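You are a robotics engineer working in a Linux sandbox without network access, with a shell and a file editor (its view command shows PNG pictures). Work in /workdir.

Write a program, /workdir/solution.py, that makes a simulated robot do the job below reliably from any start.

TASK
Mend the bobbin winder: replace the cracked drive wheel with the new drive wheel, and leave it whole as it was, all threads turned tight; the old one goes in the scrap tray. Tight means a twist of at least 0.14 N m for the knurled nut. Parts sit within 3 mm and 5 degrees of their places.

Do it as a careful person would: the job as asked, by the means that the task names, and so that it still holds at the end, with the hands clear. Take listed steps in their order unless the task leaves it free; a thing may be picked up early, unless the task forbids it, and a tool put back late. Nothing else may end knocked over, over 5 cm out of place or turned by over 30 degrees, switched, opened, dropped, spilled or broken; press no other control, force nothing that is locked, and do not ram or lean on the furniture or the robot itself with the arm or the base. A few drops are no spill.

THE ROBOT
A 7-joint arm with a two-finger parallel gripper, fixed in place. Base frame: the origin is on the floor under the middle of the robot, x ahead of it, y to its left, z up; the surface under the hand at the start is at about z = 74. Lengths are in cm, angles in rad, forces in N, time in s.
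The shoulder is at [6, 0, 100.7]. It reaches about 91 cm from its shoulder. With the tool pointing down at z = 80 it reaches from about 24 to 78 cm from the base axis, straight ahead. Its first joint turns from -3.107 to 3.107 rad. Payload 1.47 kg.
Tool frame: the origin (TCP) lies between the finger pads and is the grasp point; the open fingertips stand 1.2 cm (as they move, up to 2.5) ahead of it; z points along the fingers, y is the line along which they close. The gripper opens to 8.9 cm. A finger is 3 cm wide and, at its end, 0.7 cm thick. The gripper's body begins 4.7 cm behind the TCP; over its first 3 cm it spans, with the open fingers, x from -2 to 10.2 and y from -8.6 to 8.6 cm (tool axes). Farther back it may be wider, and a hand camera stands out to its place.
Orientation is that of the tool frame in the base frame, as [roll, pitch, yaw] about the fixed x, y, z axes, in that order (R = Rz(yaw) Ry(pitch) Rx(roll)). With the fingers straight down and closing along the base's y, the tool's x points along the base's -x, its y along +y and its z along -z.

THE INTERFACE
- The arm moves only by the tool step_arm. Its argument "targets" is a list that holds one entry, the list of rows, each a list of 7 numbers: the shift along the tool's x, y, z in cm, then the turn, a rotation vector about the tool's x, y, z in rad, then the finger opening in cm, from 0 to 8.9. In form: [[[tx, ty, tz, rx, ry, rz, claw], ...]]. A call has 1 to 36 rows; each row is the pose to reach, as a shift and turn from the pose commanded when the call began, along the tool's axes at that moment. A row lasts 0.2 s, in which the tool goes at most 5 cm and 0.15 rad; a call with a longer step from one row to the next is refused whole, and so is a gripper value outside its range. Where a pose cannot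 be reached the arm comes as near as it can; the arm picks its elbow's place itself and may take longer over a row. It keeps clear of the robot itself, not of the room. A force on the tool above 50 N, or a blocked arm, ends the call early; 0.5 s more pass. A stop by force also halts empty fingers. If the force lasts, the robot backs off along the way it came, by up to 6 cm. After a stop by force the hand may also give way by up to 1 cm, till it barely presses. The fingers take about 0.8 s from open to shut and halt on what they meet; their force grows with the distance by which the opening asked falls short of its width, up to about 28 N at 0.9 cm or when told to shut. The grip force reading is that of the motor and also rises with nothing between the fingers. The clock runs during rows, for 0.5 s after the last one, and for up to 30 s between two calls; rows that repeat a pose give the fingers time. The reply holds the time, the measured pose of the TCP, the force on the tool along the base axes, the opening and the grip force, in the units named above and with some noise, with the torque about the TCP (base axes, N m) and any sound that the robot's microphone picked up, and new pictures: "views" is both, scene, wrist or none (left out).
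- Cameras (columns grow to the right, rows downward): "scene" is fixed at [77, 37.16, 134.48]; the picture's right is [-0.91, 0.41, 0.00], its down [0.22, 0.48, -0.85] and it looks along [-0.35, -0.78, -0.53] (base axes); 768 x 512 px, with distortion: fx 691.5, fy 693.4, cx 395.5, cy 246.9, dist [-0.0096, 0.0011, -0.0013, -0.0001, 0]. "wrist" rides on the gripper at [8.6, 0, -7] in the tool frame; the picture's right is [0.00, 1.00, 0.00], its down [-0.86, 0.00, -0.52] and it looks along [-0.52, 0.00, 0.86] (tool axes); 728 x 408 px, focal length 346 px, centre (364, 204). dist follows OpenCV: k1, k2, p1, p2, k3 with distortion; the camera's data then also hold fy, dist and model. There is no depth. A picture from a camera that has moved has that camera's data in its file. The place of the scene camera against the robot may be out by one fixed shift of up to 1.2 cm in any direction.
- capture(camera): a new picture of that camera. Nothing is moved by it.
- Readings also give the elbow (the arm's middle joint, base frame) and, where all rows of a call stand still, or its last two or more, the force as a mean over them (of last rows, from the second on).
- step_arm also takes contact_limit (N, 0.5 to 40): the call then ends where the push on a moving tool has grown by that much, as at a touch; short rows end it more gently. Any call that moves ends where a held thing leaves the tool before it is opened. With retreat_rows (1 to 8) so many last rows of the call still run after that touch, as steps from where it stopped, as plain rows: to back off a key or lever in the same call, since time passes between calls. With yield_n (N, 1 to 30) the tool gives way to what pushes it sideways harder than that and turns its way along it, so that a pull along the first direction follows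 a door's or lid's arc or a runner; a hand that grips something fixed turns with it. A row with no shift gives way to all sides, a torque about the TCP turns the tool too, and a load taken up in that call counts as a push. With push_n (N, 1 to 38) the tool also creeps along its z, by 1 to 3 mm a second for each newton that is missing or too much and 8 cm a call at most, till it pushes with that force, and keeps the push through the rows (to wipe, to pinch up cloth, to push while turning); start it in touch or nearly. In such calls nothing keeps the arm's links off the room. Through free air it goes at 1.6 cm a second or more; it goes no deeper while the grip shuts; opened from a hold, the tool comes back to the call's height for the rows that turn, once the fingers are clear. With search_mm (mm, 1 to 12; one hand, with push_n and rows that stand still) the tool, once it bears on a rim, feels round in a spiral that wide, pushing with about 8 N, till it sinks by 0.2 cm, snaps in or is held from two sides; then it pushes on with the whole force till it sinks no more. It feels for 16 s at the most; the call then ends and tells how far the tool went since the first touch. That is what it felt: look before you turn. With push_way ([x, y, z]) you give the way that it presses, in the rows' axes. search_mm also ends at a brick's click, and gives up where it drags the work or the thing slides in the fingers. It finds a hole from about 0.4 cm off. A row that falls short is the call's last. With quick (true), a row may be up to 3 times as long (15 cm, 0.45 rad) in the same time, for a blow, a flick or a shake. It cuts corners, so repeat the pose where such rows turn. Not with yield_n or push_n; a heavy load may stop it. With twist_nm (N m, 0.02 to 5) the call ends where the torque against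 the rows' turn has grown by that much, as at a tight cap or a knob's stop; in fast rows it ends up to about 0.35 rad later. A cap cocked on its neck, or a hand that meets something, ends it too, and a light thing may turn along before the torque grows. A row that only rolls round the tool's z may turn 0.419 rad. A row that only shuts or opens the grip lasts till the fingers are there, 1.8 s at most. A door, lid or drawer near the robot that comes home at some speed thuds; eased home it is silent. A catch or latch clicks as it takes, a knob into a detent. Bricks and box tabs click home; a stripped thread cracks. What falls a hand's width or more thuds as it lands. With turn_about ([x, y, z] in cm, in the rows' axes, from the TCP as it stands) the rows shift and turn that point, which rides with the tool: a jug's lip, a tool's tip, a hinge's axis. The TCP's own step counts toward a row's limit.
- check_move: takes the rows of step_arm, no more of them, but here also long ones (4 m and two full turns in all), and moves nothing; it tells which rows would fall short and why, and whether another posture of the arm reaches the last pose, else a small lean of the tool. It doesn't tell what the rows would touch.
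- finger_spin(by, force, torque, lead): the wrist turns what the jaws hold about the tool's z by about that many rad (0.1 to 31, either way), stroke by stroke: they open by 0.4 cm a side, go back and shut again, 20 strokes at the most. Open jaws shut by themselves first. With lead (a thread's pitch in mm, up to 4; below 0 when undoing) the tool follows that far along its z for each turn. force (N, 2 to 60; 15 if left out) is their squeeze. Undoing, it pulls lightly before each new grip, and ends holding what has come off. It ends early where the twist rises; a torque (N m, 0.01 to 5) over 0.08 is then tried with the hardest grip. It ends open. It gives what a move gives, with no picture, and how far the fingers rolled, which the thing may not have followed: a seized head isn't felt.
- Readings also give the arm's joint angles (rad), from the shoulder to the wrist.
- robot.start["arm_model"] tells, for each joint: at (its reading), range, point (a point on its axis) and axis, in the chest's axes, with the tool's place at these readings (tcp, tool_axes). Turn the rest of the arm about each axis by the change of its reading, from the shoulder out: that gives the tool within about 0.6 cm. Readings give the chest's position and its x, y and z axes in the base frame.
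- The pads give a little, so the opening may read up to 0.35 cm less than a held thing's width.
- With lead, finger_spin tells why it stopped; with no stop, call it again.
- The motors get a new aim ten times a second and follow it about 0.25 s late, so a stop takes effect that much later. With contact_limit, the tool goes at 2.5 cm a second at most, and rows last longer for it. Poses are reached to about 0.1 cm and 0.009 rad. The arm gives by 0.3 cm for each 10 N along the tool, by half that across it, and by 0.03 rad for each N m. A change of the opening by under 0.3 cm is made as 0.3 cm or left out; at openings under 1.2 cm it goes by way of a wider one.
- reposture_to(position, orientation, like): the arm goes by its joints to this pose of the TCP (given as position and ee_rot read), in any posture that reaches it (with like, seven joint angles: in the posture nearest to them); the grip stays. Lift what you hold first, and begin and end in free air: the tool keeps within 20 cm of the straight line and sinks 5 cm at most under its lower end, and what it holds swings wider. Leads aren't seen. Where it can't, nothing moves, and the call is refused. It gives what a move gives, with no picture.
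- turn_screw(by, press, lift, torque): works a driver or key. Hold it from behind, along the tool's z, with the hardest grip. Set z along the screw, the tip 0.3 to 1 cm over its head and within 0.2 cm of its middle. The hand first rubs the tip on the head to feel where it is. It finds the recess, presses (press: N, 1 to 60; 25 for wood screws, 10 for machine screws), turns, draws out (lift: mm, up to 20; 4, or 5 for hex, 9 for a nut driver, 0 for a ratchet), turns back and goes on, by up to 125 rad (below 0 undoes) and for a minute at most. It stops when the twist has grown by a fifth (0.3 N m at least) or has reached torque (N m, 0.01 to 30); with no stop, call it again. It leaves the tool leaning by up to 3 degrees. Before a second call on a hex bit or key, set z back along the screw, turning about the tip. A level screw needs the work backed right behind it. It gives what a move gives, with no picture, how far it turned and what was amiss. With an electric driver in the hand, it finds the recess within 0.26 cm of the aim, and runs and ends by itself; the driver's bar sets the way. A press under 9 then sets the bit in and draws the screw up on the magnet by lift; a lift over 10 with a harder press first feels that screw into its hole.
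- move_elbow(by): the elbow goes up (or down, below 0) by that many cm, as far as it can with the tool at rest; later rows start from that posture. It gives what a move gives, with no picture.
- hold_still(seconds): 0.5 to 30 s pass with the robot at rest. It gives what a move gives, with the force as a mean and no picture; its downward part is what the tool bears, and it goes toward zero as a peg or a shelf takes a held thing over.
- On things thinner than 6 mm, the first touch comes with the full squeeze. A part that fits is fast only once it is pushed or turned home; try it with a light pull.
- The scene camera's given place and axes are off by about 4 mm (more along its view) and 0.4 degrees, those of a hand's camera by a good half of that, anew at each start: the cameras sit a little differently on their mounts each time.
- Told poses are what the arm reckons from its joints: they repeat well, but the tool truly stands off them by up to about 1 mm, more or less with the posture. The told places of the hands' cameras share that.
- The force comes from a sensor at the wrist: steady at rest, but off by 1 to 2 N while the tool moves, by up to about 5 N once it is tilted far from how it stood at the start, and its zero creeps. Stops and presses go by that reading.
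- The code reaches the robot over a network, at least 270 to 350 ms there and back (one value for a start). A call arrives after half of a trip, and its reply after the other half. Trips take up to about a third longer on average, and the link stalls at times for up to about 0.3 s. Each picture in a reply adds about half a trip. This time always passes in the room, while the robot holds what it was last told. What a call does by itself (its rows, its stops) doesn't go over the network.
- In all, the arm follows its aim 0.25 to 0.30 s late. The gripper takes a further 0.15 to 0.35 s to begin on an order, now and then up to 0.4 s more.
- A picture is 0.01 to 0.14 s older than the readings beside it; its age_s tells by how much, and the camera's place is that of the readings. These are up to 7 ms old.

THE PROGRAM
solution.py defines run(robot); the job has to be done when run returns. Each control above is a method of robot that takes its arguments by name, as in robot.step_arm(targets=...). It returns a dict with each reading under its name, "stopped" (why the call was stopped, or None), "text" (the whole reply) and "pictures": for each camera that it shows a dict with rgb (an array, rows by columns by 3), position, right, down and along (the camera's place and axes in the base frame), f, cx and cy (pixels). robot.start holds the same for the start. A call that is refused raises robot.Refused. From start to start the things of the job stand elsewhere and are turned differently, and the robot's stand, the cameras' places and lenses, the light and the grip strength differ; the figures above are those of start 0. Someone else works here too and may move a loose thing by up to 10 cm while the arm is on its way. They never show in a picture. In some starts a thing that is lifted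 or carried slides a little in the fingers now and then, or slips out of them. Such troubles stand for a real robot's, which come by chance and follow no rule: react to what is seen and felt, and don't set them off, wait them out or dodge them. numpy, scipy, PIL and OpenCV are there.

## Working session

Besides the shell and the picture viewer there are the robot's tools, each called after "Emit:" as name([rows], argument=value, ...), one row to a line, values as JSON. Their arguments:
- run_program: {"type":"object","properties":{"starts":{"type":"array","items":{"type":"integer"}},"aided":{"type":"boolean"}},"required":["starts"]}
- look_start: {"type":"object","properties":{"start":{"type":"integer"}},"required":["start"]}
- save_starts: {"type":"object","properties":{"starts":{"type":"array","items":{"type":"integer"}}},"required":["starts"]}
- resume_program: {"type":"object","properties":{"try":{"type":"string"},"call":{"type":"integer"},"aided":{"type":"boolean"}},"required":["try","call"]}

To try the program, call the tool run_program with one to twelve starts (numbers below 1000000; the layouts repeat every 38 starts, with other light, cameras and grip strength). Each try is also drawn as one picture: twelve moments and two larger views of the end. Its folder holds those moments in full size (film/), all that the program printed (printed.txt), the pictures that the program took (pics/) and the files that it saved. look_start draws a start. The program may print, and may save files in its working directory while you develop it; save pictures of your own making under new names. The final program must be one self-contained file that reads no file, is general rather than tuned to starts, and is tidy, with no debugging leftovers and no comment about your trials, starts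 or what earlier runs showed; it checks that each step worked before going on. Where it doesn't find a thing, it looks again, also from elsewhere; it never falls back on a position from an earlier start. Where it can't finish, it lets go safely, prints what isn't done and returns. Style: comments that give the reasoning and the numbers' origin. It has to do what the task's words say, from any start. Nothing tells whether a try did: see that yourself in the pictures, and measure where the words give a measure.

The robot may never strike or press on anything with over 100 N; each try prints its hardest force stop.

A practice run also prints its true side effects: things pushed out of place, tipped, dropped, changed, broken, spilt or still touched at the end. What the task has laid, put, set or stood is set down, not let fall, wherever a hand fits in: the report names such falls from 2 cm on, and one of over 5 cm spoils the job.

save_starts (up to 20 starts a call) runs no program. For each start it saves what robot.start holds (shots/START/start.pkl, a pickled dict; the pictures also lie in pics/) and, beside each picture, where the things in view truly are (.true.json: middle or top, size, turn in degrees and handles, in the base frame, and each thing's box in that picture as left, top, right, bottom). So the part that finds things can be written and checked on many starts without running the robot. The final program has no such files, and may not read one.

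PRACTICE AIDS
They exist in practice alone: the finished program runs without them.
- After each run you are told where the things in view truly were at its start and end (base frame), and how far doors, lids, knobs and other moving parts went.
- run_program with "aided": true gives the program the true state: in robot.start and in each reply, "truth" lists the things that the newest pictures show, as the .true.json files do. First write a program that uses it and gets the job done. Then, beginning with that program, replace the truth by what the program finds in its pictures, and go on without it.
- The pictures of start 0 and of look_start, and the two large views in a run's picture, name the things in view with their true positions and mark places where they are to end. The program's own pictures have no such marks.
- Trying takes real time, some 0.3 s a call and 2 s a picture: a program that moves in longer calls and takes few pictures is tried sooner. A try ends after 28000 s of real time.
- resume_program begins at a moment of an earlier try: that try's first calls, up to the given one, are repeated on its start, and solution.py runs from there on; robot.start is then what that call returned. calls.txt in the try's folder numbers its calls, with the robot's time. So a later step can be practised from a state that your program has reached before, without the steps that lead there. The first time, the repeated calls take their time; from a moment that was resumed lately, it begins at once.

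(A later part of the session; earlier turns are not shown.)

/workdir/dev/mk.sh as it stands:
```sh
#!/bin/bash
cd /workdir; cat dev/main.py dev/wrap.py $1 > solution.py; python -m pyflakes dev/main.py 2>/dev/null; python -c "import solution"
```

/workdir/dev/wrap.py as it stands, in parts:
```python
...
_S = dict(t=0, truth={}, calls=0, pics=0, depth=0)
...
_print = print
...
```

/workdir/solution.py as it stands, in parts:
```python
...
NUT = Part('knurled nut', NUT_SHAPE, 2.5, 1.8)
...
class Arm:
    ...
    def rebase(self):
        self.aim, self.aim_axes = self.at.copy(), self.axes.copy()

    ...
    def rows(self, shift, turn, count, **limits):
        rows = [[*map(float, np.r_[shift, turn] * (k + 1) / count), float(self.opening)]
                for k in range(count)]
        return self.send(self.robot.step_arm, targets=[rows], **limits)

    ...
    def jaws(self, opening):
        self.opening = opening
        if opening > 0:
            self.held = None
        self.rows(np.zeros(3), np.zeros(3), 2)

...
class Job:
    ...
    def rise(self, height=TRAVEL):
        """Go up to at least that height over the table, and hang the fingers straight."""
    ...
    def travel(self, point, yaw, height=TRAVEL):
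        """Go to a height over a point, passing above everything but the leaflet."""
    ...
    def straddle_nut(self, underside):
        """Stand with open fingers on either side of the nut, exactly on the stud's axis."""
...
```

Emit:
run_program(starts=[212,213,214,215,216,217,218,219,220,221,222,223])

```text
start 212: the program ran to its end; ended at 580 s after 167 calls; force stops 0; side effects: none; picture: runs/026_start212/film.png
truly, at the start (base frame, cm): new drive wheel middle [54.2, -20.8, 76.8], turned -27.0 degrees; knurled nut middle [49.9, -35.7, 82.5], turned -135.0 degrees; cracked drive wheel middle [49.9, -35.7, 80.9], turned -135.0 degrees; winder scrap top [30.6, -52.1, 74.4], turned -146.0 degrees; scrap tray middle [30.6, -52.1, 75.5], turned -146.0 degrees
truly, at the end (base frame, cm): new drive wheel middle [49.8, -35.6, 80.9], turned -29.0 degrees; knurled nut middle [49.8, -35.7, 82.5], turned -74.0 degrees; cracked drive wheel middle [30.6, -52.0, 75.1], turned -135.0 degrees; winder scrap top [30.6, -52.1, 74.4], turned -146.0 degrees; bobbin winder middle [46.3, -39.2, 79.0], turned -135.0 degrees; peg block middle [54.2, -20.8, 75.3], turned -117.0 degrees; leaflet middle [56.2, -64.1, 87.3], turned -122.0 degrees; scrap tray middle [30.6, -52.1, 75.5], turned -146.0 degrees
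The new wheel is on, the nut is tight and the cracked wheel is in the scrap tray.

start 213: the program ran to its end; ended at 545 s after 145 calls; force stops 0; side effects: none; picture: runs/026_start213/film.png
truly, at the start (base frame, cm): new drive wheel middle [63.3, -23.0, 76.8], turned -32.0 degrees; knurled nut middle [60.5, -39.2, 82.5], turned -135.0 degrees; cracked drive wheel middle [60.5, -39.2, 80.9], turned -135.0 degrees; winder scrap top [41.2, -54.4, 74.4], turned -141.0 degrees; peg block middle [63.3, -23.0, 75.3], turned -122.0 degrees
truly, at the end (base frame, cm): new drive wheel middle [60.5, -39.2, 80.9], turned -31.0 degrees; knurled nut middle [60.5, -39.2, 82.5], turned -75.0 degrees; cracked drive wheel middle [41.1, -54.5, 75.1], turned -135.0 degrees; winder scrap top [41.3, -54.4, 74.4], turned -141.0 degrees; bobbin winder middle [57.0, -42.8, 79.0], turned -134.0 degrees; peg block middle [63.3, -23.0, 75.3], turned -122.0 degrees; leaflet middle [73.9, -62.5, 87.3], turned -152.0 degrees; scrap tray middle [41.3, -54.4, 75.5], turned -141.0 degrees
The new wheel is on, the nut is tight and the cracked wheel is in the scrap tray.

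start 214: the program ran to its end; ended at 594 s after 190 calls; force stops 0; side effects: none; picture: runs/026_start214/film.png
truly, at the start (base frame, cm): new drive wheel middle [56.7, -29.1, 76.8], turned -38.0 degrees; knurled nut middle [46.3, -39.2, 82.5], turned -135.0 degrees; cracked drive wheel middle [46.3, -39.2, 80.9], turned -135.0 degrees; winder scrap top [30.1, -57.2, 74.4], turned -139.0 degrees; scrap tray middle [30.1, -57.2, 75.5], turned -139.0 degrees; bobbin winder middle [42.8, -42.8, 79.0], turned -135.0 degrees
truly, at the end (base frame, cm): new drive wheel middle [46.3, -39.2, 80.9], turned -38.0 degrees; knurled nut middle [46.3, -39.2, 82.5], turned -79.0 degrees; cracked drive wheel middle [30.0, -57.3, 75.1], turned -135.0 degrees; winder scrap top [30.1, -57.2, 74.4], turned -139.0 degrees; bobbin winder middle [42.8, -42.7, 79.0], turned -135.0 degrees; peg block middle [56.7, -29.1, 75.3], turned -128.0 degrees; scrap tray middle [30.1, -57.2, 75.5], turned -139.0 degrees; leaflet middle [56.0, -70.4, 87.3], turned -116.0 degrees
Setback: the knurled nut slipped out of the fingers.
The new wheel is on, the nut is tight and the cracked wheel is in the scrap tray.

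start 215: the program ran to its end; ended at 538 s after 155 calls; force stops 0; side effects: none; picture: runs/026_start215/film.png
truly, at the start (base frame, cm): new drive wheel middle [63.0, -19.5, 76.8], turned -51.0 degrees; knurled nut middle [49.9, -28.6, 82.5], turned -135.0 degrees; cracked drive wheel middle [49.9, -28.6, 80.9], turned -135.0 degrees; winder scrap top [36.4, -48.3, 74.4], turned -144.0 degrees; bobbin winder middle [46.3, -32.2, 79.0], turned -135.0 degrees; peg block middle [63.0, -19.5, 75.3], turned -141.0 degrees
truly, at the end (base frame, cm): new drive wheel middle [49.8, -28.5, 80.9], turned -51.0 degrees; knurled nut middle [49.8, -28.5, 82.5], turned 42.0 degrees; cracked drive wheel middle [36.5, -48.4, 75.1], turned -135.0 degrees; winder scrap top [36.4, -48.3, 74.4], turned -144.0 degrees; bobbin winder middle [46.3, -32.1, 79.0], turned -135.0 degrees; peg block middle [63.0, -19.4, 75.3], turned -142.0 degrees; scrap tray middle [36.4, -48.3, 75.5], turned -144.0 degrees; leaflet middle [62.9, -56.5, 87.3], turned -125.0 degrees
The new wheel is on, the nut is tight and the cracked wheel is in the scrap tray.

start 216: the program ran to its end; ended at 563 s after 160 calls; force stops 0; side effects: none; picture: runs/026_start216/film.png
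truly, at the start (base frame, cm): new drive wheel middle [66.3, -24.9, 76.8], turned -21.0 degrees; knurled nut middle [60.5, -39.2, 82.5], turned -135.0 degrees; cracked drive wheel middle [60.5, -39.2, 80.9], turned -135.0 degrees; winder scrap top [40.2, -54.4, 74.4], turned -130.0 degrees; peg block middle [66.3, -24.9, 75.3], turned -111.0 degrees; bobbin winder middle [56.9, -42.8, 79.0], turned -135.0 degrees
truly, at the end (base frame, cm): new drive wheel middle [60.5, -39.3, 80.9], turned -21.0 degrees; knurled nut middle [60.5, -39.2, 82.5], turned -78.0 degrees; cracked drive wheel middle [40.2, -54.6, 75.1], turned -135.0 degrees; winder scrap top [40.2, -54.4, 74.4], turned -130.0 degrees; bobbin winder middle [56.9, -42.8, 79.0], turned -135.0 degrees; peg block middle [66.4, -24.9, 75.3], turned -111.0 degrees; leaflet middle [65.4, -63.0, 87.3], turned -138.0 degrees; scrap tray middle [40.2, -54.4, 75.5], turned -130.0 degrees
The new wheel is on, the nut is tight and the cracked wheel is in the scrap tray.

start 217: the program ran to its end; ended at 540 s after 157 calls; force stops 0; side effects: none; picture: runs/026_start217/film.png
truly, at the start (base frame, cm): new drive wheel middle [51.2, -24.6, 76.8], turned -46.0 degrees; knurled nut middle [53.4, -39.2, 82.5], turned -135.0 degrees; cracked drive wheel middle [53.4, -39.2, 80.9], turned -135.0 degrees; winder scrap top [35.5, -52.8, 74.4], turned -130.0 degrees
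truly, at the end (base frame, cm): new drive wheel middle [53.4, -39.2, 80.9], turned -49.0 degrees; knurled nut middle [53.4, -39.2, 82.5], turned -66.0 degrees; cracked drive wheel middle [35.6, -52.9, 75.1], turned -128.0 degrees; winder scrap top [35.5, -52.8, 74.4], turned -130.0 degrees; bobbin winder middle [49.9, -42.8, 79.0], turned -135.0 degrees; peg block middle [51.2, -24.6, 75.3], turned -136.0 degrees; scrap tray middle [35.5, -52.8, 75.5], turned -130.0 degrees; leaflet middle [58.3, -69.9, 87.3], turned -118.0 degrees
The new wheel is on, the nut is tight and the cracked wheel is in the scrap tray.

start 218: the program ran to its end; ended at 564 s after 156 calls; force stops 0; side effects: none; picture: runs/026_start218/film.png
truly, at the start (base frame, cm): new drive wheel middle [55.5, -25.4, 76.8], turned -75.0 degrees; knurled nut middle [64.0, -35.7, 82.5], turned -135.0 degrees; cracked drive wheel middle [64.0, -35.7, 80.9], turned -135.0 degrees; winder scrap top [40.9, -49.5, 74.4], turned -130.0 degrees; scrap tray middle [40.9, -49.5, 75.5], turned -130.0 degrees
truly, at the end (base frame, cm): new drive wheel middle [64.0, -35.7, 80.9], turned -74.0 degrees; knurled nut middle [64.0, -35.7, 82.5], turned -66.0 degrees; cracked drive wheel middle [40.9, -49.7, 75.1], turned -135.0 degrees; winder scrap top [40.9, -49.5, 74.4], turned -130.0 degrees; bobbin winder middle [60.5, -39.2, 79.0], turned -135.0 degrees; leaflet middle [74.9, -53.6, 87.3], turned -138.0 degrees; peg block middle [55.5, -25.3, 75.3], turned -165.0 degrees; scrap tray middle [40.9, -49.5, 75.5], turned -130.0 degrees
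The new wheel is on, the nut is tight and the cracked wheel is in the scrap tray.

start 219: the program ran to its end; ended at 544 s after 155 calls; force stops 0; side effects: none; picture: runs/026_start219/film.png
truly, at the start (base frame, cm): new drive wheel middle [64.3, -19.4, 76.8], turned -39.0 degrees; knurled nut middle [53.4, -32.2, 82.5], turned -135.0 degrees; cracked drive wheel middle [53.4, -32.2, 80.9], turned -135.0 degrees; winder scrap top [41.1, -51.7, 74.4], turned -141.0 degrees; scrap tray middle [41.1, -51.7, 75.5], turned -141.0 degrees; bobbin winder middle [49.9, -35.7, 79.0], turned -135.0 degrees
truly, at the end (base frame, cm): new drive wheel middle [53.4, -32.1, 80.9], turned -38.0 degrees; knurled nut middle [53.4, -32.1, 82.5], turned 45.0 degrees; cracked drive wheel middle [41.2, -51.7, 75.1], turned -135.0 degrees; bobbin winder middle [49.8, -35.7, 79.0], turned -135.0 degrees; peg block middle [64.3, -19.4, 75.3], turned -129.0 degrees; scrap tray middle [41.1, -51.7, 75.5], turned -141.0 degrees; leaflet middle [66.8, -62.2, 87.3], turned -153.0 degrees
The new wheel is on, the nut is tight and the cracked wheel is in the scrap tray.

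start 220: the program ran to its end; ended at 534 s after 151 calls; force stops 0; side effects: none; picture: runs/026_start220/film.png
truly, at the start (base frame, cm): new drive wheel middle [53.0, -22.5, 76.8], turned -49.0 degrees; knurled nut middle [60.5, -32.1, 82.5], turned -135.0 degrees; cracked drive wheel middle [60.5, -32.1, 80.9], turned -135.0 degrees; winder scrap top [42.1, -50.6, 74.4], turned -165.0 degrees; peg block middle [53.0, -22.5, 75.3], turned -139.0 degrees; bobbin winder middle [56.9, -35.7, 79.0], turned -135.0 degrees; scrap tray middle [42.1, -50.6, 75.5], turned -165.0 degrees
truly, at the end (base frame, cm): new drive wheel middle [60.5, -32.1, 80.9], turned -49.0 degrees; knurled nut middle [60.5, -32.1, 82.5], turned -29.0 degrees; cracked drive wheel middle [42.1, -50.5, 75.1], turned -135.0 degrees; winder scrap top [42.1, -50.6, 74.4], turned -165.0 degrees; bobbin winder middle [56.9, -35.7, 79.0], turned -135.0 degrees; peg block middle [53.0, -22.5, 75.3], turned -139.0 degrees; scrap tray middle [42.1, -50.6, 75.5], turned -165.0 degrees; leaflet middle [75.3, -61.7, 87.3], turned -137.0 degrees
The new wheel is on, the nut is tight and the cracked wheel is in the scrap tray.

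start 221: the program ran to its end; ended at 549 s after 164 calls; force stops 0; side effects: none; picture: runs/026_start221/film.png
truly, at the start (base frame, cm): new drive wheel middle [47.9, -24.4, 76.8], turned -38.0 degrees; knurled nut middle [56.9, -35.7, 82.5], turned -135.0 degrees; cracked drive wheel middle [56.9, -35.7, 80.9], turned -135.0 degrees; winder scrap top [33.3, -49.0, 74.4], turned -152.0 degrees; scrap tray middle [33.3, -49.0, 75.5], turned -152.0 degrees
truly, at the end (base frame, cm): new drive wheel middle [56.9, -35.7, 80.9], turned -37.0 degrees; knurled nut middle [56.9, -35.7, 82.5], turned -46.0 degrees; cracked drive wheel middle [33.4, -49.0, 75.1], turned -129.0 degrees; winder scrap top [33.3, -49.0, 74.4], turned -152.0 degrees; bobbin winder middle [53.4, -39.2, 79.0], turned -135.0 degrees; peg block middle [47.9, -24.5, 75.3], turned -128.0 degrees; leaflet middle [78.6, -53.8, 87.3], turned -119.0 degrees; scrap tray middle [33.3, -49.0, 75.5], turned -152.0 degrees
The new wheel is on, the nut is tight and the cracked wheel is in the scrap tray.

start 222: the program ran to its end; ended at 558 s after 151 calls; force stops 0; side effects: none; picture: runs/026_start222/film.png
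truly, at the start (base frame, cm): new drive wheel middle [60.6, -12.3, 76.8], turned -68.0 degrees; knurled nut middle [56.9, -28.6, 82.5], turned -135.0 degrees; cracked drive wheel middle [56.9, -28.6, 80.9], turned -135.0 degrees; winder scrap top [38.5, -48.2, 74.4], turned -131.0 degrees; scrap tray middle [38.5, -48.2, 75.5], turned -131.0 degrees; bobbin winder middle [53.4, -32.2, 79.0], turned -135.0 degrees
truly, at the end (base frame, cm): new drive wheel middle [56.9, -28.6, 80.9], turned -68.0 degrees; knurled nut middle [56.9, -28.6, 82.5], turned 47.0 degrees; cracked drive wheel middle [38.5, -48.4, 75.1], turned -135.0 degrees; winder scrap top [38.5, -48.2, 74.4], turned -131.0 degrees; bobbin winder middle [53.4, -32.1, 79.0], turned -135.0 degrees; peg block middle [60.7, -12.4, 75.3], turned -158.0 degrees; leaflet middle [77.7, -47.5, 87.3], turned -123.0 degrees; scrap tray middle [38.5, -48.2, 75.5], turned -131.0 degrees
The new wheel is on, the nut is tight and the cracked wheel is in the scrap tray.

start 223: the program ran to its end; ended at 546 s after 158 calls; force stops 0; side effects: none; picture: runs/026_start223/film.png
truly, at the start (base frame, cm): new drive wheel middle [48.3, -24.4, 76.8], turned -33.0 degrees; knurled nut middle [46.3, -39.2, 82.5], turned -135.0 degrees; cracked drive wheel middle [46.3, -39.2, 80.9], turned -135.0 degrees; winder scrap top [23.6, -52.8, 74.4], turned -163.0 degrees; peg block middle [48.3, -24.4, 75.3], turned -123.0 degrees; bobbin winder middle [42.8, -42.8, 79.0], turned -135.0 degrees
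truly, at the end (base frame, cm): new drive wheel middle [46.3, -39.2, 80.9], turned -32.0 degrees; knurled nut middle [46.3, -39.2, 82.5], turned 24.0 degrees; cracked drive wheel middle [23.6, -52.9, 75.1], turned -135.0 degrees; winder scrap top [23.6, -52.8, 74.4], turned -163.0 degrees; bobbin winder middle [42.8, -42.8, 79.0], turned -135.0 degrees; peg block middle [48.3, -24.3, 75.3], turned -123.0 degrees; scrap tray middle [23.6, -52.8, 75.5], turned -163.0 degrees; leaflet middle [65.3, -65.9, 87.3], turned -127.0 degrees
The new wheel is on, the nut is tight and the cracked wheel is in the scrap tray.
```

```bash
cd /workdir && cp solution.py dev/final_candidate.py && cat > dev/x_tight.py <<'E'

# dev test: measure the twist that the finished nut bears
_run2 = run
def run(robot):
    _run2(robot)
    j = _S['job']; arm = j.arm
    j.travel(j.winder, j.work_yaw)
    j.straddle_nut(j.last_seen[NUT][2]); arm.jaws(0)
    def nut():
        r = robot.capture(camera='wrist')
        t = [x for x in r['truth'] if x['name'] == 'knurled nut'][0]
        return [v for k, v in t.items() if 'turn' in k or 'yaw' in k][0]
    z0 = arm.reply['ft_torque'][2]; out = [f'start {nut()}']
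    for way, n in ((1, 4), (-1, 14)):
        for k in range(n):
            arm.rows(np.zeros(3), np.array([0, 0, way * 0.012]), 1)
            out.append(f"{way:+d} Tz {arm.reply['ft_torque'][2] - z0:+.2f} nut {nut()}")
    _print(' | '.join(out))
    arm.rebase(); arm.jaws(3.7); j.rise()
E
dev/mk.sh dev/x_tight.py && echo ok
```

```text
ok
```

Emit:
run_program(starts=[212,215], aided=true)

```text
start 212: the program ran to its end; ended at 610 s after 211 calls; force stops 0; side effects: none; picture: runs/027_start212/film.png
truly, at the start (base frame, cm): new drive wheel middle [54.2, -20.8, 76.8], turned -27.0 degrees; knurled nut middle [49.9, -35.7, 82.5], turned -135.0 degrees; cracked drive wheel middle [49.9, -35.7, 80.9], turned -135.0 degrees; winder scrap top [30.6, -52.1, 74.4], turned -146.0 degrees; scrap tray middle [30.6, -52.1, 75.5], turned -146.0 degrees
truly, at the end (base frame, cm): new drive wheel middle [49.9, -35.7, 80.9], turned -28.0 degrees; knurled nut middle [49.9, -35.7, 82.5], turned -62.0 degrees; cracked drive wheel middle [30.5, -52.1, 75.1], turned -135.0 degrees; winder scrap top [30.6, -52.1, 74.4], turned -146.0 degrees; bobbin winder middle [46.4, -39.2, 79.0], turned -135.0 degrees; peg block middle [54.3, -20.8, 75.3], turned -117.0 degrees; scrap tray middle [30.6, -52.1, 75.5], turned -146.0 degrees; leaflet middle [56.2, -64.1, 87.3], turned -122.0 degrees
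[162] The new wheel is on, the nut is tight and the cracked wheel is in the scrap tray.
start -71.0 | +1 Tz +0.17 nut -71.0 | +1 Tz +0.16 nut -71.0 | +1 Tz +0.14 nut -71.0 | +1 Tz -0.01 nut -71.0 | -1 Tz -0.24 nut -71.0 | -1 Tz -0.23 nut -71.0 | -1 Tz -0.23 nut -70.0 | -1 Tz -0.23 nut -69.0 | -1 Tz -0.23 nut -68.0 | -1 Tz -0.22 nut -68.0 | -1 Tz -0.22 nut -67.0 | -1 Tz -0.20 nut -66.0 | -1 Tz -0.20 nut -66.0 | -1 Tz -0.21 nut -65.0 | -1 Tz -0.19 nut -64.0 | -1 Tz -0.20 nut -63.0 | -1 Tz -0.18 nut -63.0 | -1 Tz -0.17 nut -62.0

start 215: the program ran to its end; ended at 588 s after 206 calls; force stops 0; side effects: none; picture: runs/027_start215/film.png
truly, at the start (base frame, cm): new drive wheel middle [63.0, -19.5, 76.8], turned -51.0 degrees; knurled nut middle [49.9, -28.6, 82.5], turned -135.0 degrees; cracked drive wheel middle [49.9, -28.6, 80.9], turned -135.0 degrees; winder scrap top [36.4, -48.3, 74.4], turned -144.0 degrees; bobbin winder middle [46.3, -32.2, 79.0], turned -135.0 degrees; peg block middle [63.0, -19.5, 75.3], turned -141.0 degrees
truly, at the end (base frame, cm): new drive wheel middle [49.9, -28.5, 80.9], turned -52.0 degrees; knurled nut middle [49.9, -28.6, 82.5], turned -20.0 degrees; cracked drive wheel middle [36.4, -48.4, 75.1], turned -135.0 degrees; winder scrap top [36.4, -48.4, 74.4], turned -144.0 degrees; bobbin winder middle [46.3, -32.1, 79.0], turned -135.0 degrees; peg block middle [63.0, -19.4, 75.3], turned -142.0 degrees; scrap tray middle [36.4, -48.4, 75.5], turned -144.0 degrees; leaflet middle [62.9, -56.5, 87.3], turned -125.0 degrees
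[160] The new wheel is on, the nut is tight and the cracked wheel is in the scrap tray.
start -26.0 | +1 Tz +0.20 nut -26.0 | +1 Tz +0.20 nut -26.0 | +1 Tz +0.21 nut -27.0 | +1 Tz +0.18 nut -28.0 | -1 Tz +0.02 nut -28.0 | -1 Tz -0.14 nut -27.0 | -1 Tz -0.24 nut -27.0 | -1 Tz -0.24 nut -26.0 | -1 Tz -0.24 nut -25.0 | -1 Tz -0.26 nut -25.0 | -1 Tz -0.23 nut -24.0 | -1 Tz -0.26 nut -24.0 | -1 Tz -0.20 nut -23.0 | -1 Tz -0.23 nut -23.0 | -1 Tz -0.24 nut -22.0 | -1 Tz -0.25 nut -21.0 | -1 Tz -0.23 nut -21.0 | -1 Tz -0.22 nut -20.0
```

```bash
cd /workdir && cp dev/final_candidate.py solution.py && cmp solution.py dev/main.py && echo restored
```

```text
restored
```

Emit:
run_program(starts=[224,225,226,227,228,229,230,231,232,233,234,235])

```text
start 224: the program ran to its end; ended at 566 s after 176 calls; force stops 0; side effects: none; picture: runs/028_start224/film.png
truly, at the start (base frame, cm): new drive wheel middle [72.0, -27.3, 76.8], turned -29.0 degrees; knurled nut middle [60.5, -32.1, 82.5], turned -135.0 degrees; cracked drive wheel middle [60.5, -32.1, 80.9], turned -135.0 degrees; winder scrap top [42.6, -48.4, 74.4], turned -152.0 degrees
truly, at the end (base frame, cm): new drive wheel middle [60.5, -32.2, 80.9], turned 137.0 degrees; knurled nut middle [60.5, -32.1, 82.5], turned -59.0 degrees; cracked drive wheel middle [42.6, -48.5, 75.1], turned -135.0 degrees; winder scrap top [42.6, -48.4, 74.4], turned -152.0 degrees; bobbin winder middle [56.9, -35.7, 79.0], turned -135.0 degrees; peg block middle [72.1, -27.3, 75.3], turned -119.0 degrees; leaflet middle [73.9, -57.4, 87.3], turned -114.0 degrees; scrap tray middle [42.6, -48.4, 75.5], turned -152.0 degrees
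Setback: the knurled nut is not where it was.
The new wheel is on, the nut is tight and the cracked wheel is in the scrap tray.

start 225: the program ran to its end; ended at 574 s after 174 calls; force stops 0; side effects: none; picture: runs/028_start225/film.png
truly, at the start (base frame, cm): new drive wheel middle [69.9, -19.0, 76.8], turned -69.0 degrees; knurled nut middle [56.9, -28.6, 82.5], turned -135.0 degrees; cracked drive wheel middle [56.9, -28.6, 80.9], turned -135.0 degrees; winder scrap top [33.8, -41.1, 74.4], turned -138.0 degrees; bobbin winder middle [53.4, -32.2, 79.0], turned -135.0 degrees; peg block middle [69.9, -19.0, 75.3], turned -159.0 degrees; scrap tray middle [33.8, -41.1, 75.5], turned -138.0 degrees
truly, at the end (base frame, cm): new drive wheel middle [57.0, -28.6, 80.9], turned -69.0 degrees; knurled nut middle [56.9, -28.6, 82.5], turned -25.0 degrees; cracked drive wheel middle [33.7, -41.1, 75.1], turned -135.0 degrees; winder scrap top [33.9, -41.1, 74.4], turned -138.0 degrees; bobbin winder middle [53.4, -32.1, 79.0], turned -135.0 degrees; peg block middle [69.9, -19.0, 75.3], turned -159.0 degrees; leaflet middle [63.2, -56.5, 87.3], turned -129.0 degrees; scrap tray middle [33.9, -41.1, 75.5], turned -138.0 degrees
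The new wheel is on, the nut is tight and the cracked wheel is in the scrap tray.

start 226: the program ran to its end; ended at 247 s after 64 calls; force stops 0; side effects: winder nut on the floor; picture: runs/028_start226/film.png
truly, at the start (base frame, cm): new drive wheel middle [65.6, -24.9, 76.8], turned -54.0 degrees; knurled nut middle [56.9, -35.7, 82.5], turned -135.0 degrees; cracked drive wheel middle [56.9, -35.7, 80.9], turned -135.0 degrees; winder scrap top [34.3, -51.8, 74.4], turned -127.0 degrees; bobbin winder middle [53.4, -39.2, 79.0], turned -135.0 degrees; scrap tray middle [34.3, -51.8, 75.5], turned -127.0 degrees
truly, at the end (base frame, cm): new drive wheel middle [65.6, -24.9, 76.8], turned -54.0 degrees; cracked drive wheel middle [56.9, -35.7, 80.9], turned -135.0 degrees; winder scrap top [34.3, -51.8, 74.4], turned -127.0 degrees; bobbin winder middle [53.4, -39.2, 79.0], turned -135.0 degrees; leaflet middle [62.7, -64.7, 87.3], turned -138.0 degrees; scrap tray middle [34.3, -51.8, 75.5], turned -127.0 degrees; peg block middle [65.6, -24.9, 75.3], turned -144.0 degrees
Setback: the knurled nut slipped out of the fingers.
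Stopped, as the knurled nut is not to be seen. Not done: taking the nut off, scrapping the cracked wheel, fitting the new wheel, tightening the nut.

start 227: the program ran to its end; ended at 545 s after 147 calls; force stops 0; side effects: none; picture: runs/028_start227/film.png
truly, at the start (base frame, cm): new drive wheel middle [44.0, -23.0, 76.8], turned -34.0 degrees; knurled nut middle [49.9, -35.7, 82.5], turned -135.0 degrees; cracked drive wheel middle [49.9, -35.7, 80.9], turned -135.0 degrees; peg block middle [44.0, -23.0, 75.3], turned -124.0 degrees
truly, at the end (base frame, cm): new drive wheel middle [49.9, -35.7, 80.9], turned -34.0 degrees; knurled nut middle [49.8, -35.7, 82.5], turned -51.0 degrees; cracked drive wheel middle [27.1, -50.5, 75.1], turned -135.0 degrees; winder scrap top [27.2, -50.6, 74.4], turned -139.0 degrees; bobbin winder middle [46.3, -39.2, 79.0], turned -135.0 degrees; peg block middle [43.9, -23.0, 75.3], turned -124.0 degrees; leaflet middle [67.4, -62.1, 87.3], turned -123.0 degrees; scrap tray middle [27.2, -50.6, 75.5], turned -139.0 degrees
Setback: the knurled nut slipped out of the fingers.
The new wheel is on, the nut is tight and the cracked wheel is in the scrap tray.

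start 228: the program ran to its end; ended at 549 s after 153 calls; force stops 0; side effects: none; picture: runs/028_start228/film.png
truly, at the start (base frame, cm): new drive wheel middle [51.3, -13.1, 76.8], turned -73.0 degrees; knurled nut middle [49.9, -28.6, 82.5], turned -135.0 degrees; cracked drive wheel middle [49.9, -28.6, 80.9], turned -135.0 degrees; winder scrap top [32.4, -44.8, 74.4], turned -132.0 degrees; peg block middle [51.3, -13.1, 75.3], turned -163.0 degrees
truly, at the end (base frame, cm): new drive wheel middle [49.9, -28.5, 80.9], turned -73.0 degrees; knurled nut middle [49.8, -28.6, 82.5], turned 34.0 degrees; cracked drive wheel middle [32.4, -44.9, 75.1], turned -135.0 degrees; winder scrap top [32.4, -44.8, 74.4], turned -132.0 degrees; bobbin winder middle [46.3, -32.1, 79.0], turned -135.0 degrees; peg block middle [51.3, -13.1, 75.3], turned -163.0 degrees; leaflet middle [72.1, -46.2, 87.3], turned -150.0 degrees; scrap tray middle [32.4, -44.8, 75.5], turned -132.0 degrees
The new wheel is on, the nut is tight and the cracked wheel is in the scrap tray.

start 229: the program ran to its end; ended at 541 s after 151 calls; force stops 0; side effects: none; picture: runs/028_start229/film.png
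truly, at the start (base frame, cm): new drive wheel middle [63.9, -23.0, 76.8], turned -53.0 degrees; knurled nut middle [60.5, -39.2, 82.5], turned -135.0 degrees; cracked drive wheel middle [60.5, -39.2, 80.9], turned -135.0 degrees; winder scrap top [42.3, -59.9, 74.4], turned -110.0 degrees
truly, at the end (base frame, cm): new drive wheel middle [60.5, -39.2, 80.9], turned -53.0 degrees; knurled nut middle [60.5, -39.3, 82.5], turned -74.0 degrees; cracked drive wheel middle [42.4, -60.1, 75.1], turned -135.0 degrees; winder scrap top [42.3, -59.9, 74.4], turned -110.0 degrees; bobbin winder middle [57.0, -42.8, 79.0], turned -135.0 degrees; peg block middle [63.9, -23.0, 75.3], turned -143.0 degrees; leaflet middle [80.5, -55.0, 87.3], turned -129.0 degrees; scrap tray middle [42.3, -59.9, 75.5], turned -110.0 degrees
The new wheel is on, the nut is tight and the cracked wheel is in the scrap tray.

start 230: the program ran to its end; ended at 550 s after 165 calls; force stops 0; side effects: none; picture: runs/028_start230/film.png
truly, at the start (base frame, cm): new drive wheel middle [51.7, -18.2, 76.8], turned -50.0 degrees; knurled nut middle [53.4, -32.2, 82.5], turned -135.0 degrees; cracked drive wheel middle [53.4, -32.2, 80.9], turned -135.0 degrees; winder scrap top [35.4, -53.2, 74.4], turned -141.0 degrees; bobbin winder middle [49.9, -35.7, 79.0], turned -135.0 degrees; peg block middle [51.7, -18.2, 75.3], turned -140.0 degrees; scrap tray middle [35.4, -53.2, 75.5], turned -141.0 degrees; leaflet middle [67.8, -45.3, 87.3], turned -136.0 degrees
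truly, at the end (base frame, cm): new drive wheel middle [53.4, -32.2, 80.9], turned -50.0 degrees; knurled nut middle [53.4, -32.1, 82.5], turned 39.0 degrees; cracked drive wheel middle [35.3, -53.3, 75.1], turned -135.0 degrees; winder scrap top [35.4, -53.2, 74.4], turned -141.0 degrees; bobbin winder middle [49.9, -35.7, 79.0], turned -135.0 degrees; leaflet middle [67.8, -45.3, 87.3], turned -136.0 degrees; peg block middle [51.6, -18.1, 75.3], turned -140.0 degrees; scrap tray middle [35.4, -53.2, 75.5], turned -141.0 degrees
The new wheel is on, the nut is tight and the cracked wheel is in the scrap tray.

start 231: the program ran to its end; ended at 559 s after 155 calls; force stops 0; side effects: none; picture: runs/028_start231/film.png
truly, at the start (base frame, cm): new drive wheel middle [60.2, -20.1, 76.8], turned -78.0 degrees; knurled nut middle [49.9, -28.6, 82.5], turned -135.0 degrees; cracked drive wheel middle [49.9, -28.6, 80.9], turned -135.0 degrees; winder scrap top [32.2, -45.9, 74.4], turned -157.0 degrees; bobbin winder middle [46.3, -32.2, 79.0], turned -135.0 degrees; peg block middle [60.2, -20.1, 75.3], turned -168.0 degrees; scrap tray middle [32.2, -45.9, 75.5], turned -157.0 degrees; leaflet middle [60.6, -55.9, 87.3], turned -150.0 degrees
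truly, at the end (base frame, cm): new drive wheel middle [49.8, -28.6, 80.9], turned -78.0 degrees; knurled nut middle [49.8, -28.6, 82.5], turned 32.0 degrees; cracked drive wheel middle [32.2, -45.9, 75.1], turned -135.0 degrees; winder scrap top [32.2, -45.9, 74.4], turned -157.0 degrees; bobbin winder middle [46.3, -32.1, 79.0], turned -135.0 degrees; peg block middle [60.2, -20.1, 75.3], turned -168.0 degrees; leaflet middle [60.6, -55.9, 87.3], turned -150.0 degrees; scrap tray middle [32.2, -45.9, 75.5], turned -157.0 degrees
The new wheel is on, the nut is tight and the cracked wheel is in the scrap tray.

start 232: the program ran to its end; ended at 557 s after 166 calls; force stops 0; side effects: none; picture: runs/028_start232/film.png
truly, at the start (base frame, cm): new drive wheel middle [45.5, -15.5, 76.8], turned -70.0 degrees; knurled nut middle [53.4, -25.1, 82.5], turned -135.0 degrees; cracked drive wheel middle [53.4, -25.1, 80.9], turned -135.0 degrees; winder scrap top [41.5, -49.0, 74.4], turned -105.0 degrees; peg block middle [45.5, -15.5, 75.3], turned -160.0 degrees; bobbin winder middle [49.9, -28.6, 79.0], turned -135.0 degrees; leaflet middle [73.3, -36.2, 87.3], turned -138.0 degrees; scrap tray middle [41.5, -49.0, 75.5], turned -105.0 degrees
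truly, at the end (base frame, cm): new drive wheel middle [53.4, -25.0, 80.9], turned -70.0 degrees; knurled nut middle [53.4, -25.0, 82.5], turned 27.0 degrees; cracked drive wheel middle [41.6, -49.1, 75.1], turned -135.0 degrees; bobbin winder middle [49.9, -28.6, 79.0], turned -135.0 degrees; peg block middle [45.5, -15.6, 75.3], turned -160.0 degrees; leaflet middle [73.3, -36.2, 87.3], turned -138.0 degrees; scrap tray middle [41.5, -49.0, 75.5], turned -105.0 degrees
The new wheel is on, the nut is tight and the cracked wheel is in the scrap tray.

start 233: the program ran to its end; ended at 549 s after 157 calls; force stops 0; side effects: none; picture: runs/028_start233/film.png
truly, at the start (base frame, cm): new drive wheel middle [51.4, -27.4, 76.8], turned -48.0 degrees; knurled nut middle [49.9, -42.8, 82.5], turned -135.0 degrees; cracked drive wheel middle [49.9, -42.8, 80.9], turned -135.0 degrees; winder scrap top [30.0, -61.5, 74.4], turned -124.0 degrees; peg block middle [51.4, -27.4, 75.3], turned -138.0 degrees; bobbin winder middle [46.3, -46.3, 79.0], turned -135.0 degrees
truly, at the end (base frame, cm): new drive wheel middle [49.9, -42.7, 80.9], turned -48.0 degrees; knurled nut middle [49.9, -42.7, 82.5], turned -73.0 degrees; cracked drive wheel middle [30.0, -61.6, 75.1], turned -135.0 degrees; winder scrap top [30.0, -61.5, 74.4], turned -124.0 degrees; bobbin winder middle [46.3, -46.3, 79.0], turned -135.0 degrees; leaflet middle [59.8, -62.3, 87.3], turned -130.0 degrees; peg block middle [51.3, -27.4, 75.3], turned -138.0 degrees; scrap tray middle [30.0, -61.5, 75.5], turned -124.0 degrees
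The new wheel is on, the nut is tight and the cracked wheel is in the scrap tray.

start 234: the program ran to its end; ended at 547 s after 161 calls; force stops 0; side effects: none; picture: runs/028_start234/film.png
truly, at the start (base frame, cm): new drive wheel middle [62.5, -11.7, 76.8], turned -43.0 degrees; knurled nut middle [56.9, -28.6, 82.5], turned -135.0 degrees; cracked drive wheel middle [56.9, -28.6, 80.9], turned -135.0 degrees; winder scrap top [39.3, -49.6, 74.4], turned -129.0 degrees; bobbin winder middle [53.4, -32.2, 79.0], turned -135.0 degrees; peg block middle [62.5, -11.7, 75.3], turned -133.0 degrees; scrap tray middle [39.3, -49.6, 75.5], turned -129.0 degrees
truly, at the end (base frame, cm): new drive wheel middle [56.9, -28.6, 80.9], turned -43.0 degrees; knurled nut middle [56.9, -28.6, 82.5], turned -26.0 degrees; cracked drive wheel middle [39.2, -49.6, 75.1], turned -135.0 degrees; winder scrap top [39.3, -49.6, 74.4], turned -129.0 degrees; bobbin winder middle [53.4, -32.1, 79.0], turned -135.0 degrees; peg block middle [62.5, -11.7, 75.3], turned -133.0 degrees; leaflet middle [73.2, -53.8, 87.3], turned -133.0 degrees; scrap tray middle [39.3, -49.6, 75.5], turned -129.0 degrees
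The new wheel is on, the nut is tight and the cracked wheel is in the scrap tray.

start 235: the program ran to its end; ended at 542 s after 151 calls; force stops 0; side effects: none; picture: runs/028_start235/film.png
truly, at the start (base frame, cm): new drive wheel middle [58.5, -20.0, 76.8], turned -9.0 degrees; knurled nut middle [49.9, -28.6, 82.5], turned -135.0 degrees; cracked drive wheel middle [49.9, -28.6, 80.9], turned -135.0 degrees; winder scrap top [34.6, -49.1, 74.4], turned -138.0 degrees; bobbin winder middle [46.3, -32.2, 79.0], turned -135.0 degrees; peg block middle [58.5, -20.0, 75.3], turned -99.0 degrees; scrap tray middle [34.6, -49.1, 75.5], turned -138.0 degrees
truly, at the end (base frame, cm): new drive wheel middle [49.9, -28.5, 80.9], turned -9.0 degrees; knurled nut middle [49.9, -28.6, 82.5], turned 47.0 degrees; cracked drive wheel middle [34.6, -49.0, 75.1], turned -135.0 degrees; winder scrap top [34.6, -49.1, 74.4], turned -138.0 degrees; bobbin winder middle [46.3, -32.1, 79.0], turned -135.0 degrees; peg block middle [58.5, -20.0, 75.3], turned -99.0 degrees; scrap tray middle [34.6, -49.1, 75.5], turned -138.0 degrees; leaflet middle [56.6, -61.4, 87.3], turned -129.0 degrees
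The new wheel is on, the nut is tight and the cracked wheel is in the scrap tray.
```

Emit:
run_program(starts=[236,237,238,239,240,241,242,243,244,245,246,247])

```text
start 236: the program ran to its end; ended at 571 s after 166 calls; force stops 0; side effects: none; picture: runs/029_start236/film.png
truly, at the start (base frame, cm): new drive wheel middle [71.9, -19.9, 76.8], turned -71.0 degrees; knurled nut middle [64.0, -28.6, 82.5], turned -135.0 degrees; cracked drive wheel middle [64.0, -28.6, 80.9], turned -135.0 degrees; winder scrap top [49.5, -50.9, 74.4], turned -146.0 degrees; scrap tray middle [49.5, -50.9, 75.5], turned -146.0 degrees
truly, at the end (base frame, cm): new drive wheel middle [64.0, -28.6, 80.9], turned -71.0 degrees; knurled nut middle [64.0, -28.6, 82.5], turned -26.0 degrees; bobbin winder middle [60.5, -32.1, 79.0], turned -135.0 degrees; peg block middle [72.0, -20.0, 75.3], turned -161.0 degrees; leaflet middle [87.1, -42.2, 87.3], turned -153.0 degrees; scrap tray middle [49.5, -50.9, 75.5], turned -146.0 degrees
The new wheel is on, the nut is tight and the cracked wheel is in the scrap tray.

start 237: the program ran to its end; ended at 553 s after 152 calls; force stops 0; side effects: none; picture: runs/029_start237/film.png
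truly, at the start (base frame, cm): new drive wheel middle [52.5, -31.4, 76.8], turned -51.0 degrees; knurled nut middle [60.5, -39.2, 82.5], turned -135.0 degrees; cracked drive wheel middle [60.5, -39.2, 80.9], turned -135.0 degrees; winder scrap top [42.6, -58.1, 74.4], turned -137.0 degrees; peg block middle [52.5, -31.4, 75.3], turned -141.0 degrees; bobbin winder middle [56.9, -42.8, 79.0], turned -135.0 degrees; scrap tray middle [42.6, -58.1, 75.5], turned -137.0 degrees
truly, at the end (base frame, cm): new drive wheel middle [60.4, -39.1, 80.9], turned -51.0 degrees; knurled nut middle [60.4, -39.1, 82.5], turned -59.0 degrees; cracked drive wheel middle [42.5, -58.0, 75.1], turned -135.0 degrees; winder scrap top [42.7, -58.1, 74.4], turned -137.0 degrees; bobbin winder middle [56.9, -42.7, 79.0], turned -134.0 degrees; peg block middle [52.5, -31.4, 75.3], turned -141.0 degrees; scrap tray middle [42.7, -58.1, 75.5], turned -137.0 degrees; leaflet middle [67.8, -69.9, 87.3], turned -156.0 degrees
The new wheel is on, the nut is tight and the cracked wheel is in the scrap tray.

start 238: the program ran to its end; ended at 565 s after 166 calls; force stops 0; side effects: none; picture: runs/029_start238/film.png
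truly, at the start (base frame, cm): new drive wheel middle [67.7, -20.3, 76.8], turned -38.0 degrees; knurled nut middle [56.9, -28.6, 82.5], turned -135.0 degrees; cracked drive wheel middle [56.9, -28.6, 80.9], turned -135.0 degrees; winder scrap top [44.0, -50.3, 74.4], turned -130.0 degrees; bobbin winder middle [53.4, -32.2, 79.0], turned -135.0 degrees; scrap tray middle [44.0, -50.3, 75.5], turned -130.0 degrees; peg block middle [67.7, -20.3, 75.3], turned -128.0 degrees; leaflet middle [69.5, -60.2, 87.3], turned -122.0 degrees
truly, at the end (base frame, cm): new drive wheel middle [56.9, -28.6, 80.9], turned -39.0 degrees; knurled nut middle [56.9, -28.6, 82.5], turned 47.0 degrees; cracked drive wheel middle [44.0, -50.5, 75.1], turned -142.0 degrees; winder scrap top [44.0, -50.3, 74.4], turned -130.0 degrees; bobbin winder middle [53.4, -32.2, 79.0], turned -135.0 degrees; peg block middle [67.6, -20.3, 75.3], turned -128.0 degrees; scrap tray middle [44.0, -50.3, 75.5], turned -130.0 degrees; leaflet middle [69.5, -60.2, 87.3], turned -122.0 degrees
Setback: the knurled nut is not where it was.
The new wheel is on, the nut is tight and the cracked wheel is in the scrap tray.

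start 239: the program ran to its end; ended at 542 s after 156 calls; force stops 0; side effects: none; picture: runs/029_start239/film.png
truly, at the start (base frame, cm): new drive wheel middle [55.6, -16.8, 76.8], turned -64.0 degrees; knurled nut middle [49.9, -28.6, 82.5], turned -135.0 degrees; cracked drive wheel middle [49.9, -28.6, 80.9], turned -135.0 degrees; winder scrap top [36.8, -52.8, 74.4], turned -141.0 degrees; scrap tray middle [36.8, -52.8, 75.5], turned -141.0 degrees; bobbin winder middle [46.3, -32.2, 79.0], turned -135.0 degrees
truly, at the end (base frame, cm): new drive wheel middle [49.8, -28.6, 80.9], turned -63.0 degrees; knurled nut middle [49.8, -28.6, 82.5], turned 48.0 degrees; cracked drive wheel middle [36.7, -52.9, 75.1], turned -135.0 degrees; winder scrap top [36.8, -52.8, 74.4], turned -141.0 degrees; bobbin winder middle [46.3, -32.1, 79.0], turned -135.0 degrees; peg block middle [55.5, -16.8, 75.3], turned -154.0 degrees; leaflet middle [72.5, -41.0, 87.3], turned -156.0 degrees; scrap tray middle [36.8, -52.8, 75.5], turned -141.0 degrees
The new wheel is on, the nut is tight and the cracked wheel is in the scrap tray.

start 240: the program ran to its end; ended at 545 s after 152 calls; force stops 0; side effects: none; picture: runs/029_start240/film.png
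truly, at the start (base frame, cm): new drive wheel middle [67.6, -20.4, 76.8], turned -66.0 degrees; knurled nut middle [64.0, -35.7, 82.5], turned -135.0 degrees; cracked drive wheel middle [64.0, -35.7, 80.9], turned -135.0 degrees; winder scrap top [41.0, -49.7, 74.4], turned -154.0 degrees; scrap tray middle [41.0, -49.7, 75.5], turned -154.0 degrees
truly, at the end (base frame, cm): new drive wheel middle [64.0, -35.6, 80.9], turned -65.0 degrees; knurled nut middle [64.0, -35.7, 82.5], turned -65.0 degrees; cracked drive wheel middle [41.0, -49.9, 75.1], turned -135.0 degrees; winder scrap top [41.0, -49.7, 74.4], turned -154.0 degrees; bobbin winder middle [60.5, -39.2, 79.0], turned -135.0 degrees; peg block middle [67.7, -20.5, 75.3], turned -156.0 degrees; leaflet middle [83.1, -53.5, 87.3], turned -141.0 degrees; scrap tray middle [41.0, -49.7, 75.5], turned -154.0 degrees
The new wheel is on, the nut is tight and the cracked wheel is in the scrap tray.

start 241: the program ran to its end; ended at 527 s after 149 calls; force stops 0; side effects: none; picture: runs/029_start241/film.png
truly, at the start (base frame, cm): new drive wheel middle [62.1, -24.7, 76.8], turned -50.0 degrees; knurled nut middle [53.4, -39.2, 82.5], turned -135.0 degrees; cracked drive wheel middle [53.4, -39.2, 80.9], turned -135.0 degrees; winder scrap top [33.7, -52.1, 74.4], turned -147.0 degrees; bobbin winder middle [49.9, -42.8, 79.0], turned -135.0 degrees; scrap tray middle [33.7, -52.1, 75.5], turned -147.0 degrees; peg block middle [62.1, -24.7, 75.3], turned -140.0 degrees
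truly, at the end (base frame, cm): new drive wheel middle [53.5, -39.2, 80.9], turned -55.0 degrees; knurled nut middle [53.4, -39.2, 82.5], turned -63.0 degrees; cracked drive wheel middle [33.7, -52.3, 75.1], turned -135.0 degrees; winder scrap top [33.7, -52.1, 74.4], turned -147.0 degrees; bobbin winder middle [49.9, -42.8, 79.0], turned -135.0 degrees; peg block middle [62.2, -24.7, 75.3], turned -140.0 degrees; scrap tray middle [33.7, -52.1, 75.5], turned -147.0 degrees; leaflet middle [63.2, -70.6, 87.3], turned -149.0 degrees
The new wheel is on, the nut is tight and the cracked wheel is in the scrap tray.

start 242: the program ran to its end; ended at 565 s after 155 calls; force stops 0; side effects: none; picture: runs/029_start242/film.png
truly, at the start (base frame, cm): new drive wheel middle [62.6, -23.7, 76.8], turned -71.0 degrees; knurled nut middle [53.4, -32.2, 82.5], turned -135.0 degrees; cracked drive wheel middle [53.4, -32.2, 80.9], turned -135.0 degrees; winder scrap top [34.4, -49.8, 74.4], turned -152.0 degrees; peg block middle [62.6, -23.7, 75.3], turned -161.0 degrees
truly, at the end (base frame, cm): new drive wheel middle [53.4, -32.2, 80.9], turned -71.0 degrees; knurled nut middle [53.4, -32.2, 82.5], turned 37.0 degrees; cracked drive wheel middle [34.4, -49.8, 75.1], turned -135.0 degrees; winder scrap top [34.4, -49.8, 74.4], turned -152.0 degrees; bobbin winder middle [49.8, -35.7, 79.0], turned -135.0 degrees; peg block middle [62.6, -23.7, 75.3], turned -161.0 degrees; leaflet middle [72.4, -56.2, 87.3], turned -153.0 degrees; scrap tray middle [34.4, -49.8, 75.5], turned -152.0 degrees
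The new wheel is on, the nut is tight and the cracked wheel is in the scrap tray.

start 243: the program ran to its end; ended at 577 s after 165 calls; force stops 0; side effects: none; picture: runs/029_start243/film.png
truly, at the start (base frame, cm): new drive wheel middle [52.1, -30.8, 76.8], turned -63.0 degrees; knurled nut middle [56.9, -42.8, 82.5], turned -135.0 degrees; cracked drive wheel middle [56.9, -42.8, 80.9], turned -135.0 degrees; winder scrap top [34.6, -59.0, 74.4], turned -138.0 degrees
truly, at the end (base frame, cm): new drive wheel middle [56.9, -42.7, 80.9], turned -63.0 degrees; knurled nut middle [56.9, -42.7, 82.5], turned -157.0 degrees; cracked drive wheel middle [34.5, -59.1, 75.1], turned -145.0 degrees; winder scrap top [34.6, -59.0, 74.4], turned -138.0 degrees; bobbin winder middle [53.4, -46.2, 79.0], turned -135.0 degrees; peg block middle [52.0, -30.8, 75.3], turned -153.0 degrees; leaflet middle [79.0, -54.8, 87.3], turned -126.0 degrees; scrap tray middle [34.6, -59.0, 75.5], turned -138.0 degrees
Setback: the knurled nut is not where it was.
The new wheel is on, the nut is tight and the cracked wheel is in the scrap tray.

start 244: the program ran to its end; ended at 549 s after 160 calls; force stops 0; side effects: none; picture: runs/029_start244/film.png
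truly, at the start (base frame, cm): new drive wheel middle [66.3, -29.8, 76.8], turned -35.0 degrees; knurled nut middle [60.5, -39.2, 82.5], turned -135.0 degrees; cracked drive wheel middle [60.5, -39.2, 80.9], turned -135.0 degrees; winder scrap top [41.3, -52.5, 74.4], turned -133.0 degrees; scrap tray middle [41.3, -52.5, 75.5], turned -133.0 degrees
truly, at the end (base frame, cm): new drive wheel middle [60.5, -39.2, 80.9], turned -32.0 degrees; knurled nut middle [60.5, -39.2, 82.5], turned -70.0 degrees; cracked drive wheel middle [41.3, -52.5, 75.1], turned -148.0 degrees; winder scrap top [41.3, -52.5, 74.4], turned -133.0 degrees; bobbin winder middle [56.9, -42.7, 79.0], turned -135.0 degrees; peg block middle [66.3, -29.8, 75.3], turned -125.0 degrees; leaflet middle [68.0, -64.6, 87.3], turned -122.0 degrees; scrap tray middle [41.3, -52.5, 75.5], turned -133.0 degrees
The new wheel is on, the nut is tight and the cracked wheel is in the scrap tray.

start 245: the program ran to its end; ended at 552 s after 158 calls; force stops 0; side effects: none; picture: runs/029_start245/film.png
truly, at the start (base frame, cm): new drive wheel middle [48.3, -33.1, 76.8], turned -68.0 degrees; knurled nut middle [56.9, -42.8, 82.5], turned -135.0 degrees; cracked drive wheel middle [56.9, -42.8, 80.9], turned -135.0 degrees; winder scrap top [37.5, -56.2, 74.4], turned -143.0 degrees
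truly, at the end (base frame, cm): new drive wheel middle [56.9, -42.7, 80.9], turned -67.0 degrees; knurled nut middle [56.9, -42.7, 82.5], turned -67.0 degrees; cracked drive wheel middle [37.5, -56.3, 75.1], turned -135.0 degrees; winder scrap top [37.5, -56.2, 74.4], turned -143.0 degrees; bobbin winder middle [53.4, -46.3, 79.0], turned -135.0 degrees; peg block middle [48.3, -33.1, 75.3], turned -158.0 degrees; leaflet middle [77.4, -52.6, 87.3], turned -126.0 degrees; scrap tray middle [37.5, -56.2, 75.5], turned -143.0 degrees
The new wheel is on, the nut is tight and the cracked wheel is in the scrap tray.

start 246: the program ran to its end; ended at 547 s after 158 calls; force stops 0; side effects: none; picture: runs/029_start246/film.png
truly, at the start (base frame, cm): new drive wheel middle [48.8, -14.4, 76.8], turned -46.0 degrees; knurled nut middle [49.9, -28.6, 82.5], turned -135.0 degrees; cracked drive wheel middle [49.9, -28.6, 80.9], turned -135.0 degrees; winder scrap top [29.3, -43.4, 74.4], turned -153.0 degrees; bobbin winder middle [46.3, -32.2, 79.0], turned -135.0 degrees; scrap tray middle [29.3, -43.4, 75.5], turned -153.0 degrees; peg block middle [48.8, -14.4, 75.3], turned -136.0 degrees
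truly, at the end (base frame, cm): new drive wheel middle [49.9, -28.6, 80.9], turned -46.0 degrees; knurled nut middle [49.9, -28.6, 82.5], turned -39.0 degrees; cracked drive wheel middle [29.3, -43.5, 75.1], turned -135.0 degrees; winder scrap top [29.3, -43.4, 74.4], turned -153.0 degrees; bobbin winder middle [46.3, -32.1, 79.0], turned -135.0 degrees; peg block middle [48.7, -14.4, 75.3], turned -136.0 degrees; leaflet middle [58.5, -57.9, 87.3], turned -129.0 degrees; scrap tray middle [29.3, -43.4, 75.5], turned -153.0 degrees
The new wheel is on, the nut is tight and the cracked wheel is in the scrap tray.

start 247: the program ran to its end; ended at 690 s after 233 calls; force stops 0; side effects: none; picture: runs/029_start247/film.png
truly, at the start (base frame, cm): new drive wheel middle [59.4, -6.9, 76.8], turned -26.0 degrees; knurled nut middle [60.5, -25.1, 82.5], turned -135.0 degrees; cracked drive wheel middle [60.5, -25.1, 80.9], turned -135.0 degrees; winder scrap top [40.2, -38.4, 74.4], turned -159.0 degrees; scrap tray middle [40.2, -38.4, 75.5], turned -159.0 degrees
truly, at the end (base frame, cm): new drive wheel middle [60.4, -25.0, 80.9], turned -27.0 degrees; knurled nut middle [60.4, -25.0, 82.5], turned 158.0 degrees; cracked drive wheel middle [40.1, -38.4, 75.1], turned -135.0 degrees; winder scrap top [40.2, -38.4, 74.4], turned -159.0 degrees; bobbin winder middle [56.9, -28.6, 79.0], turned -135.0 degrees; peg block middle [59.4, -6.9, 75.3], turned -116.0 degrees; scrap tray middle [40.2, -38.4, 75.5], turned -159.0 degrees; leaflet middle [79.1, -49.5, 87.3], turned -135.0 degrees
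Setback: the knurled nut slipped out of the fingers.
Setback: the knurled nut slipped out of the fingers.
The new wheel is on, the nut is tight and the cracked wheel is in the scrap tray.
```

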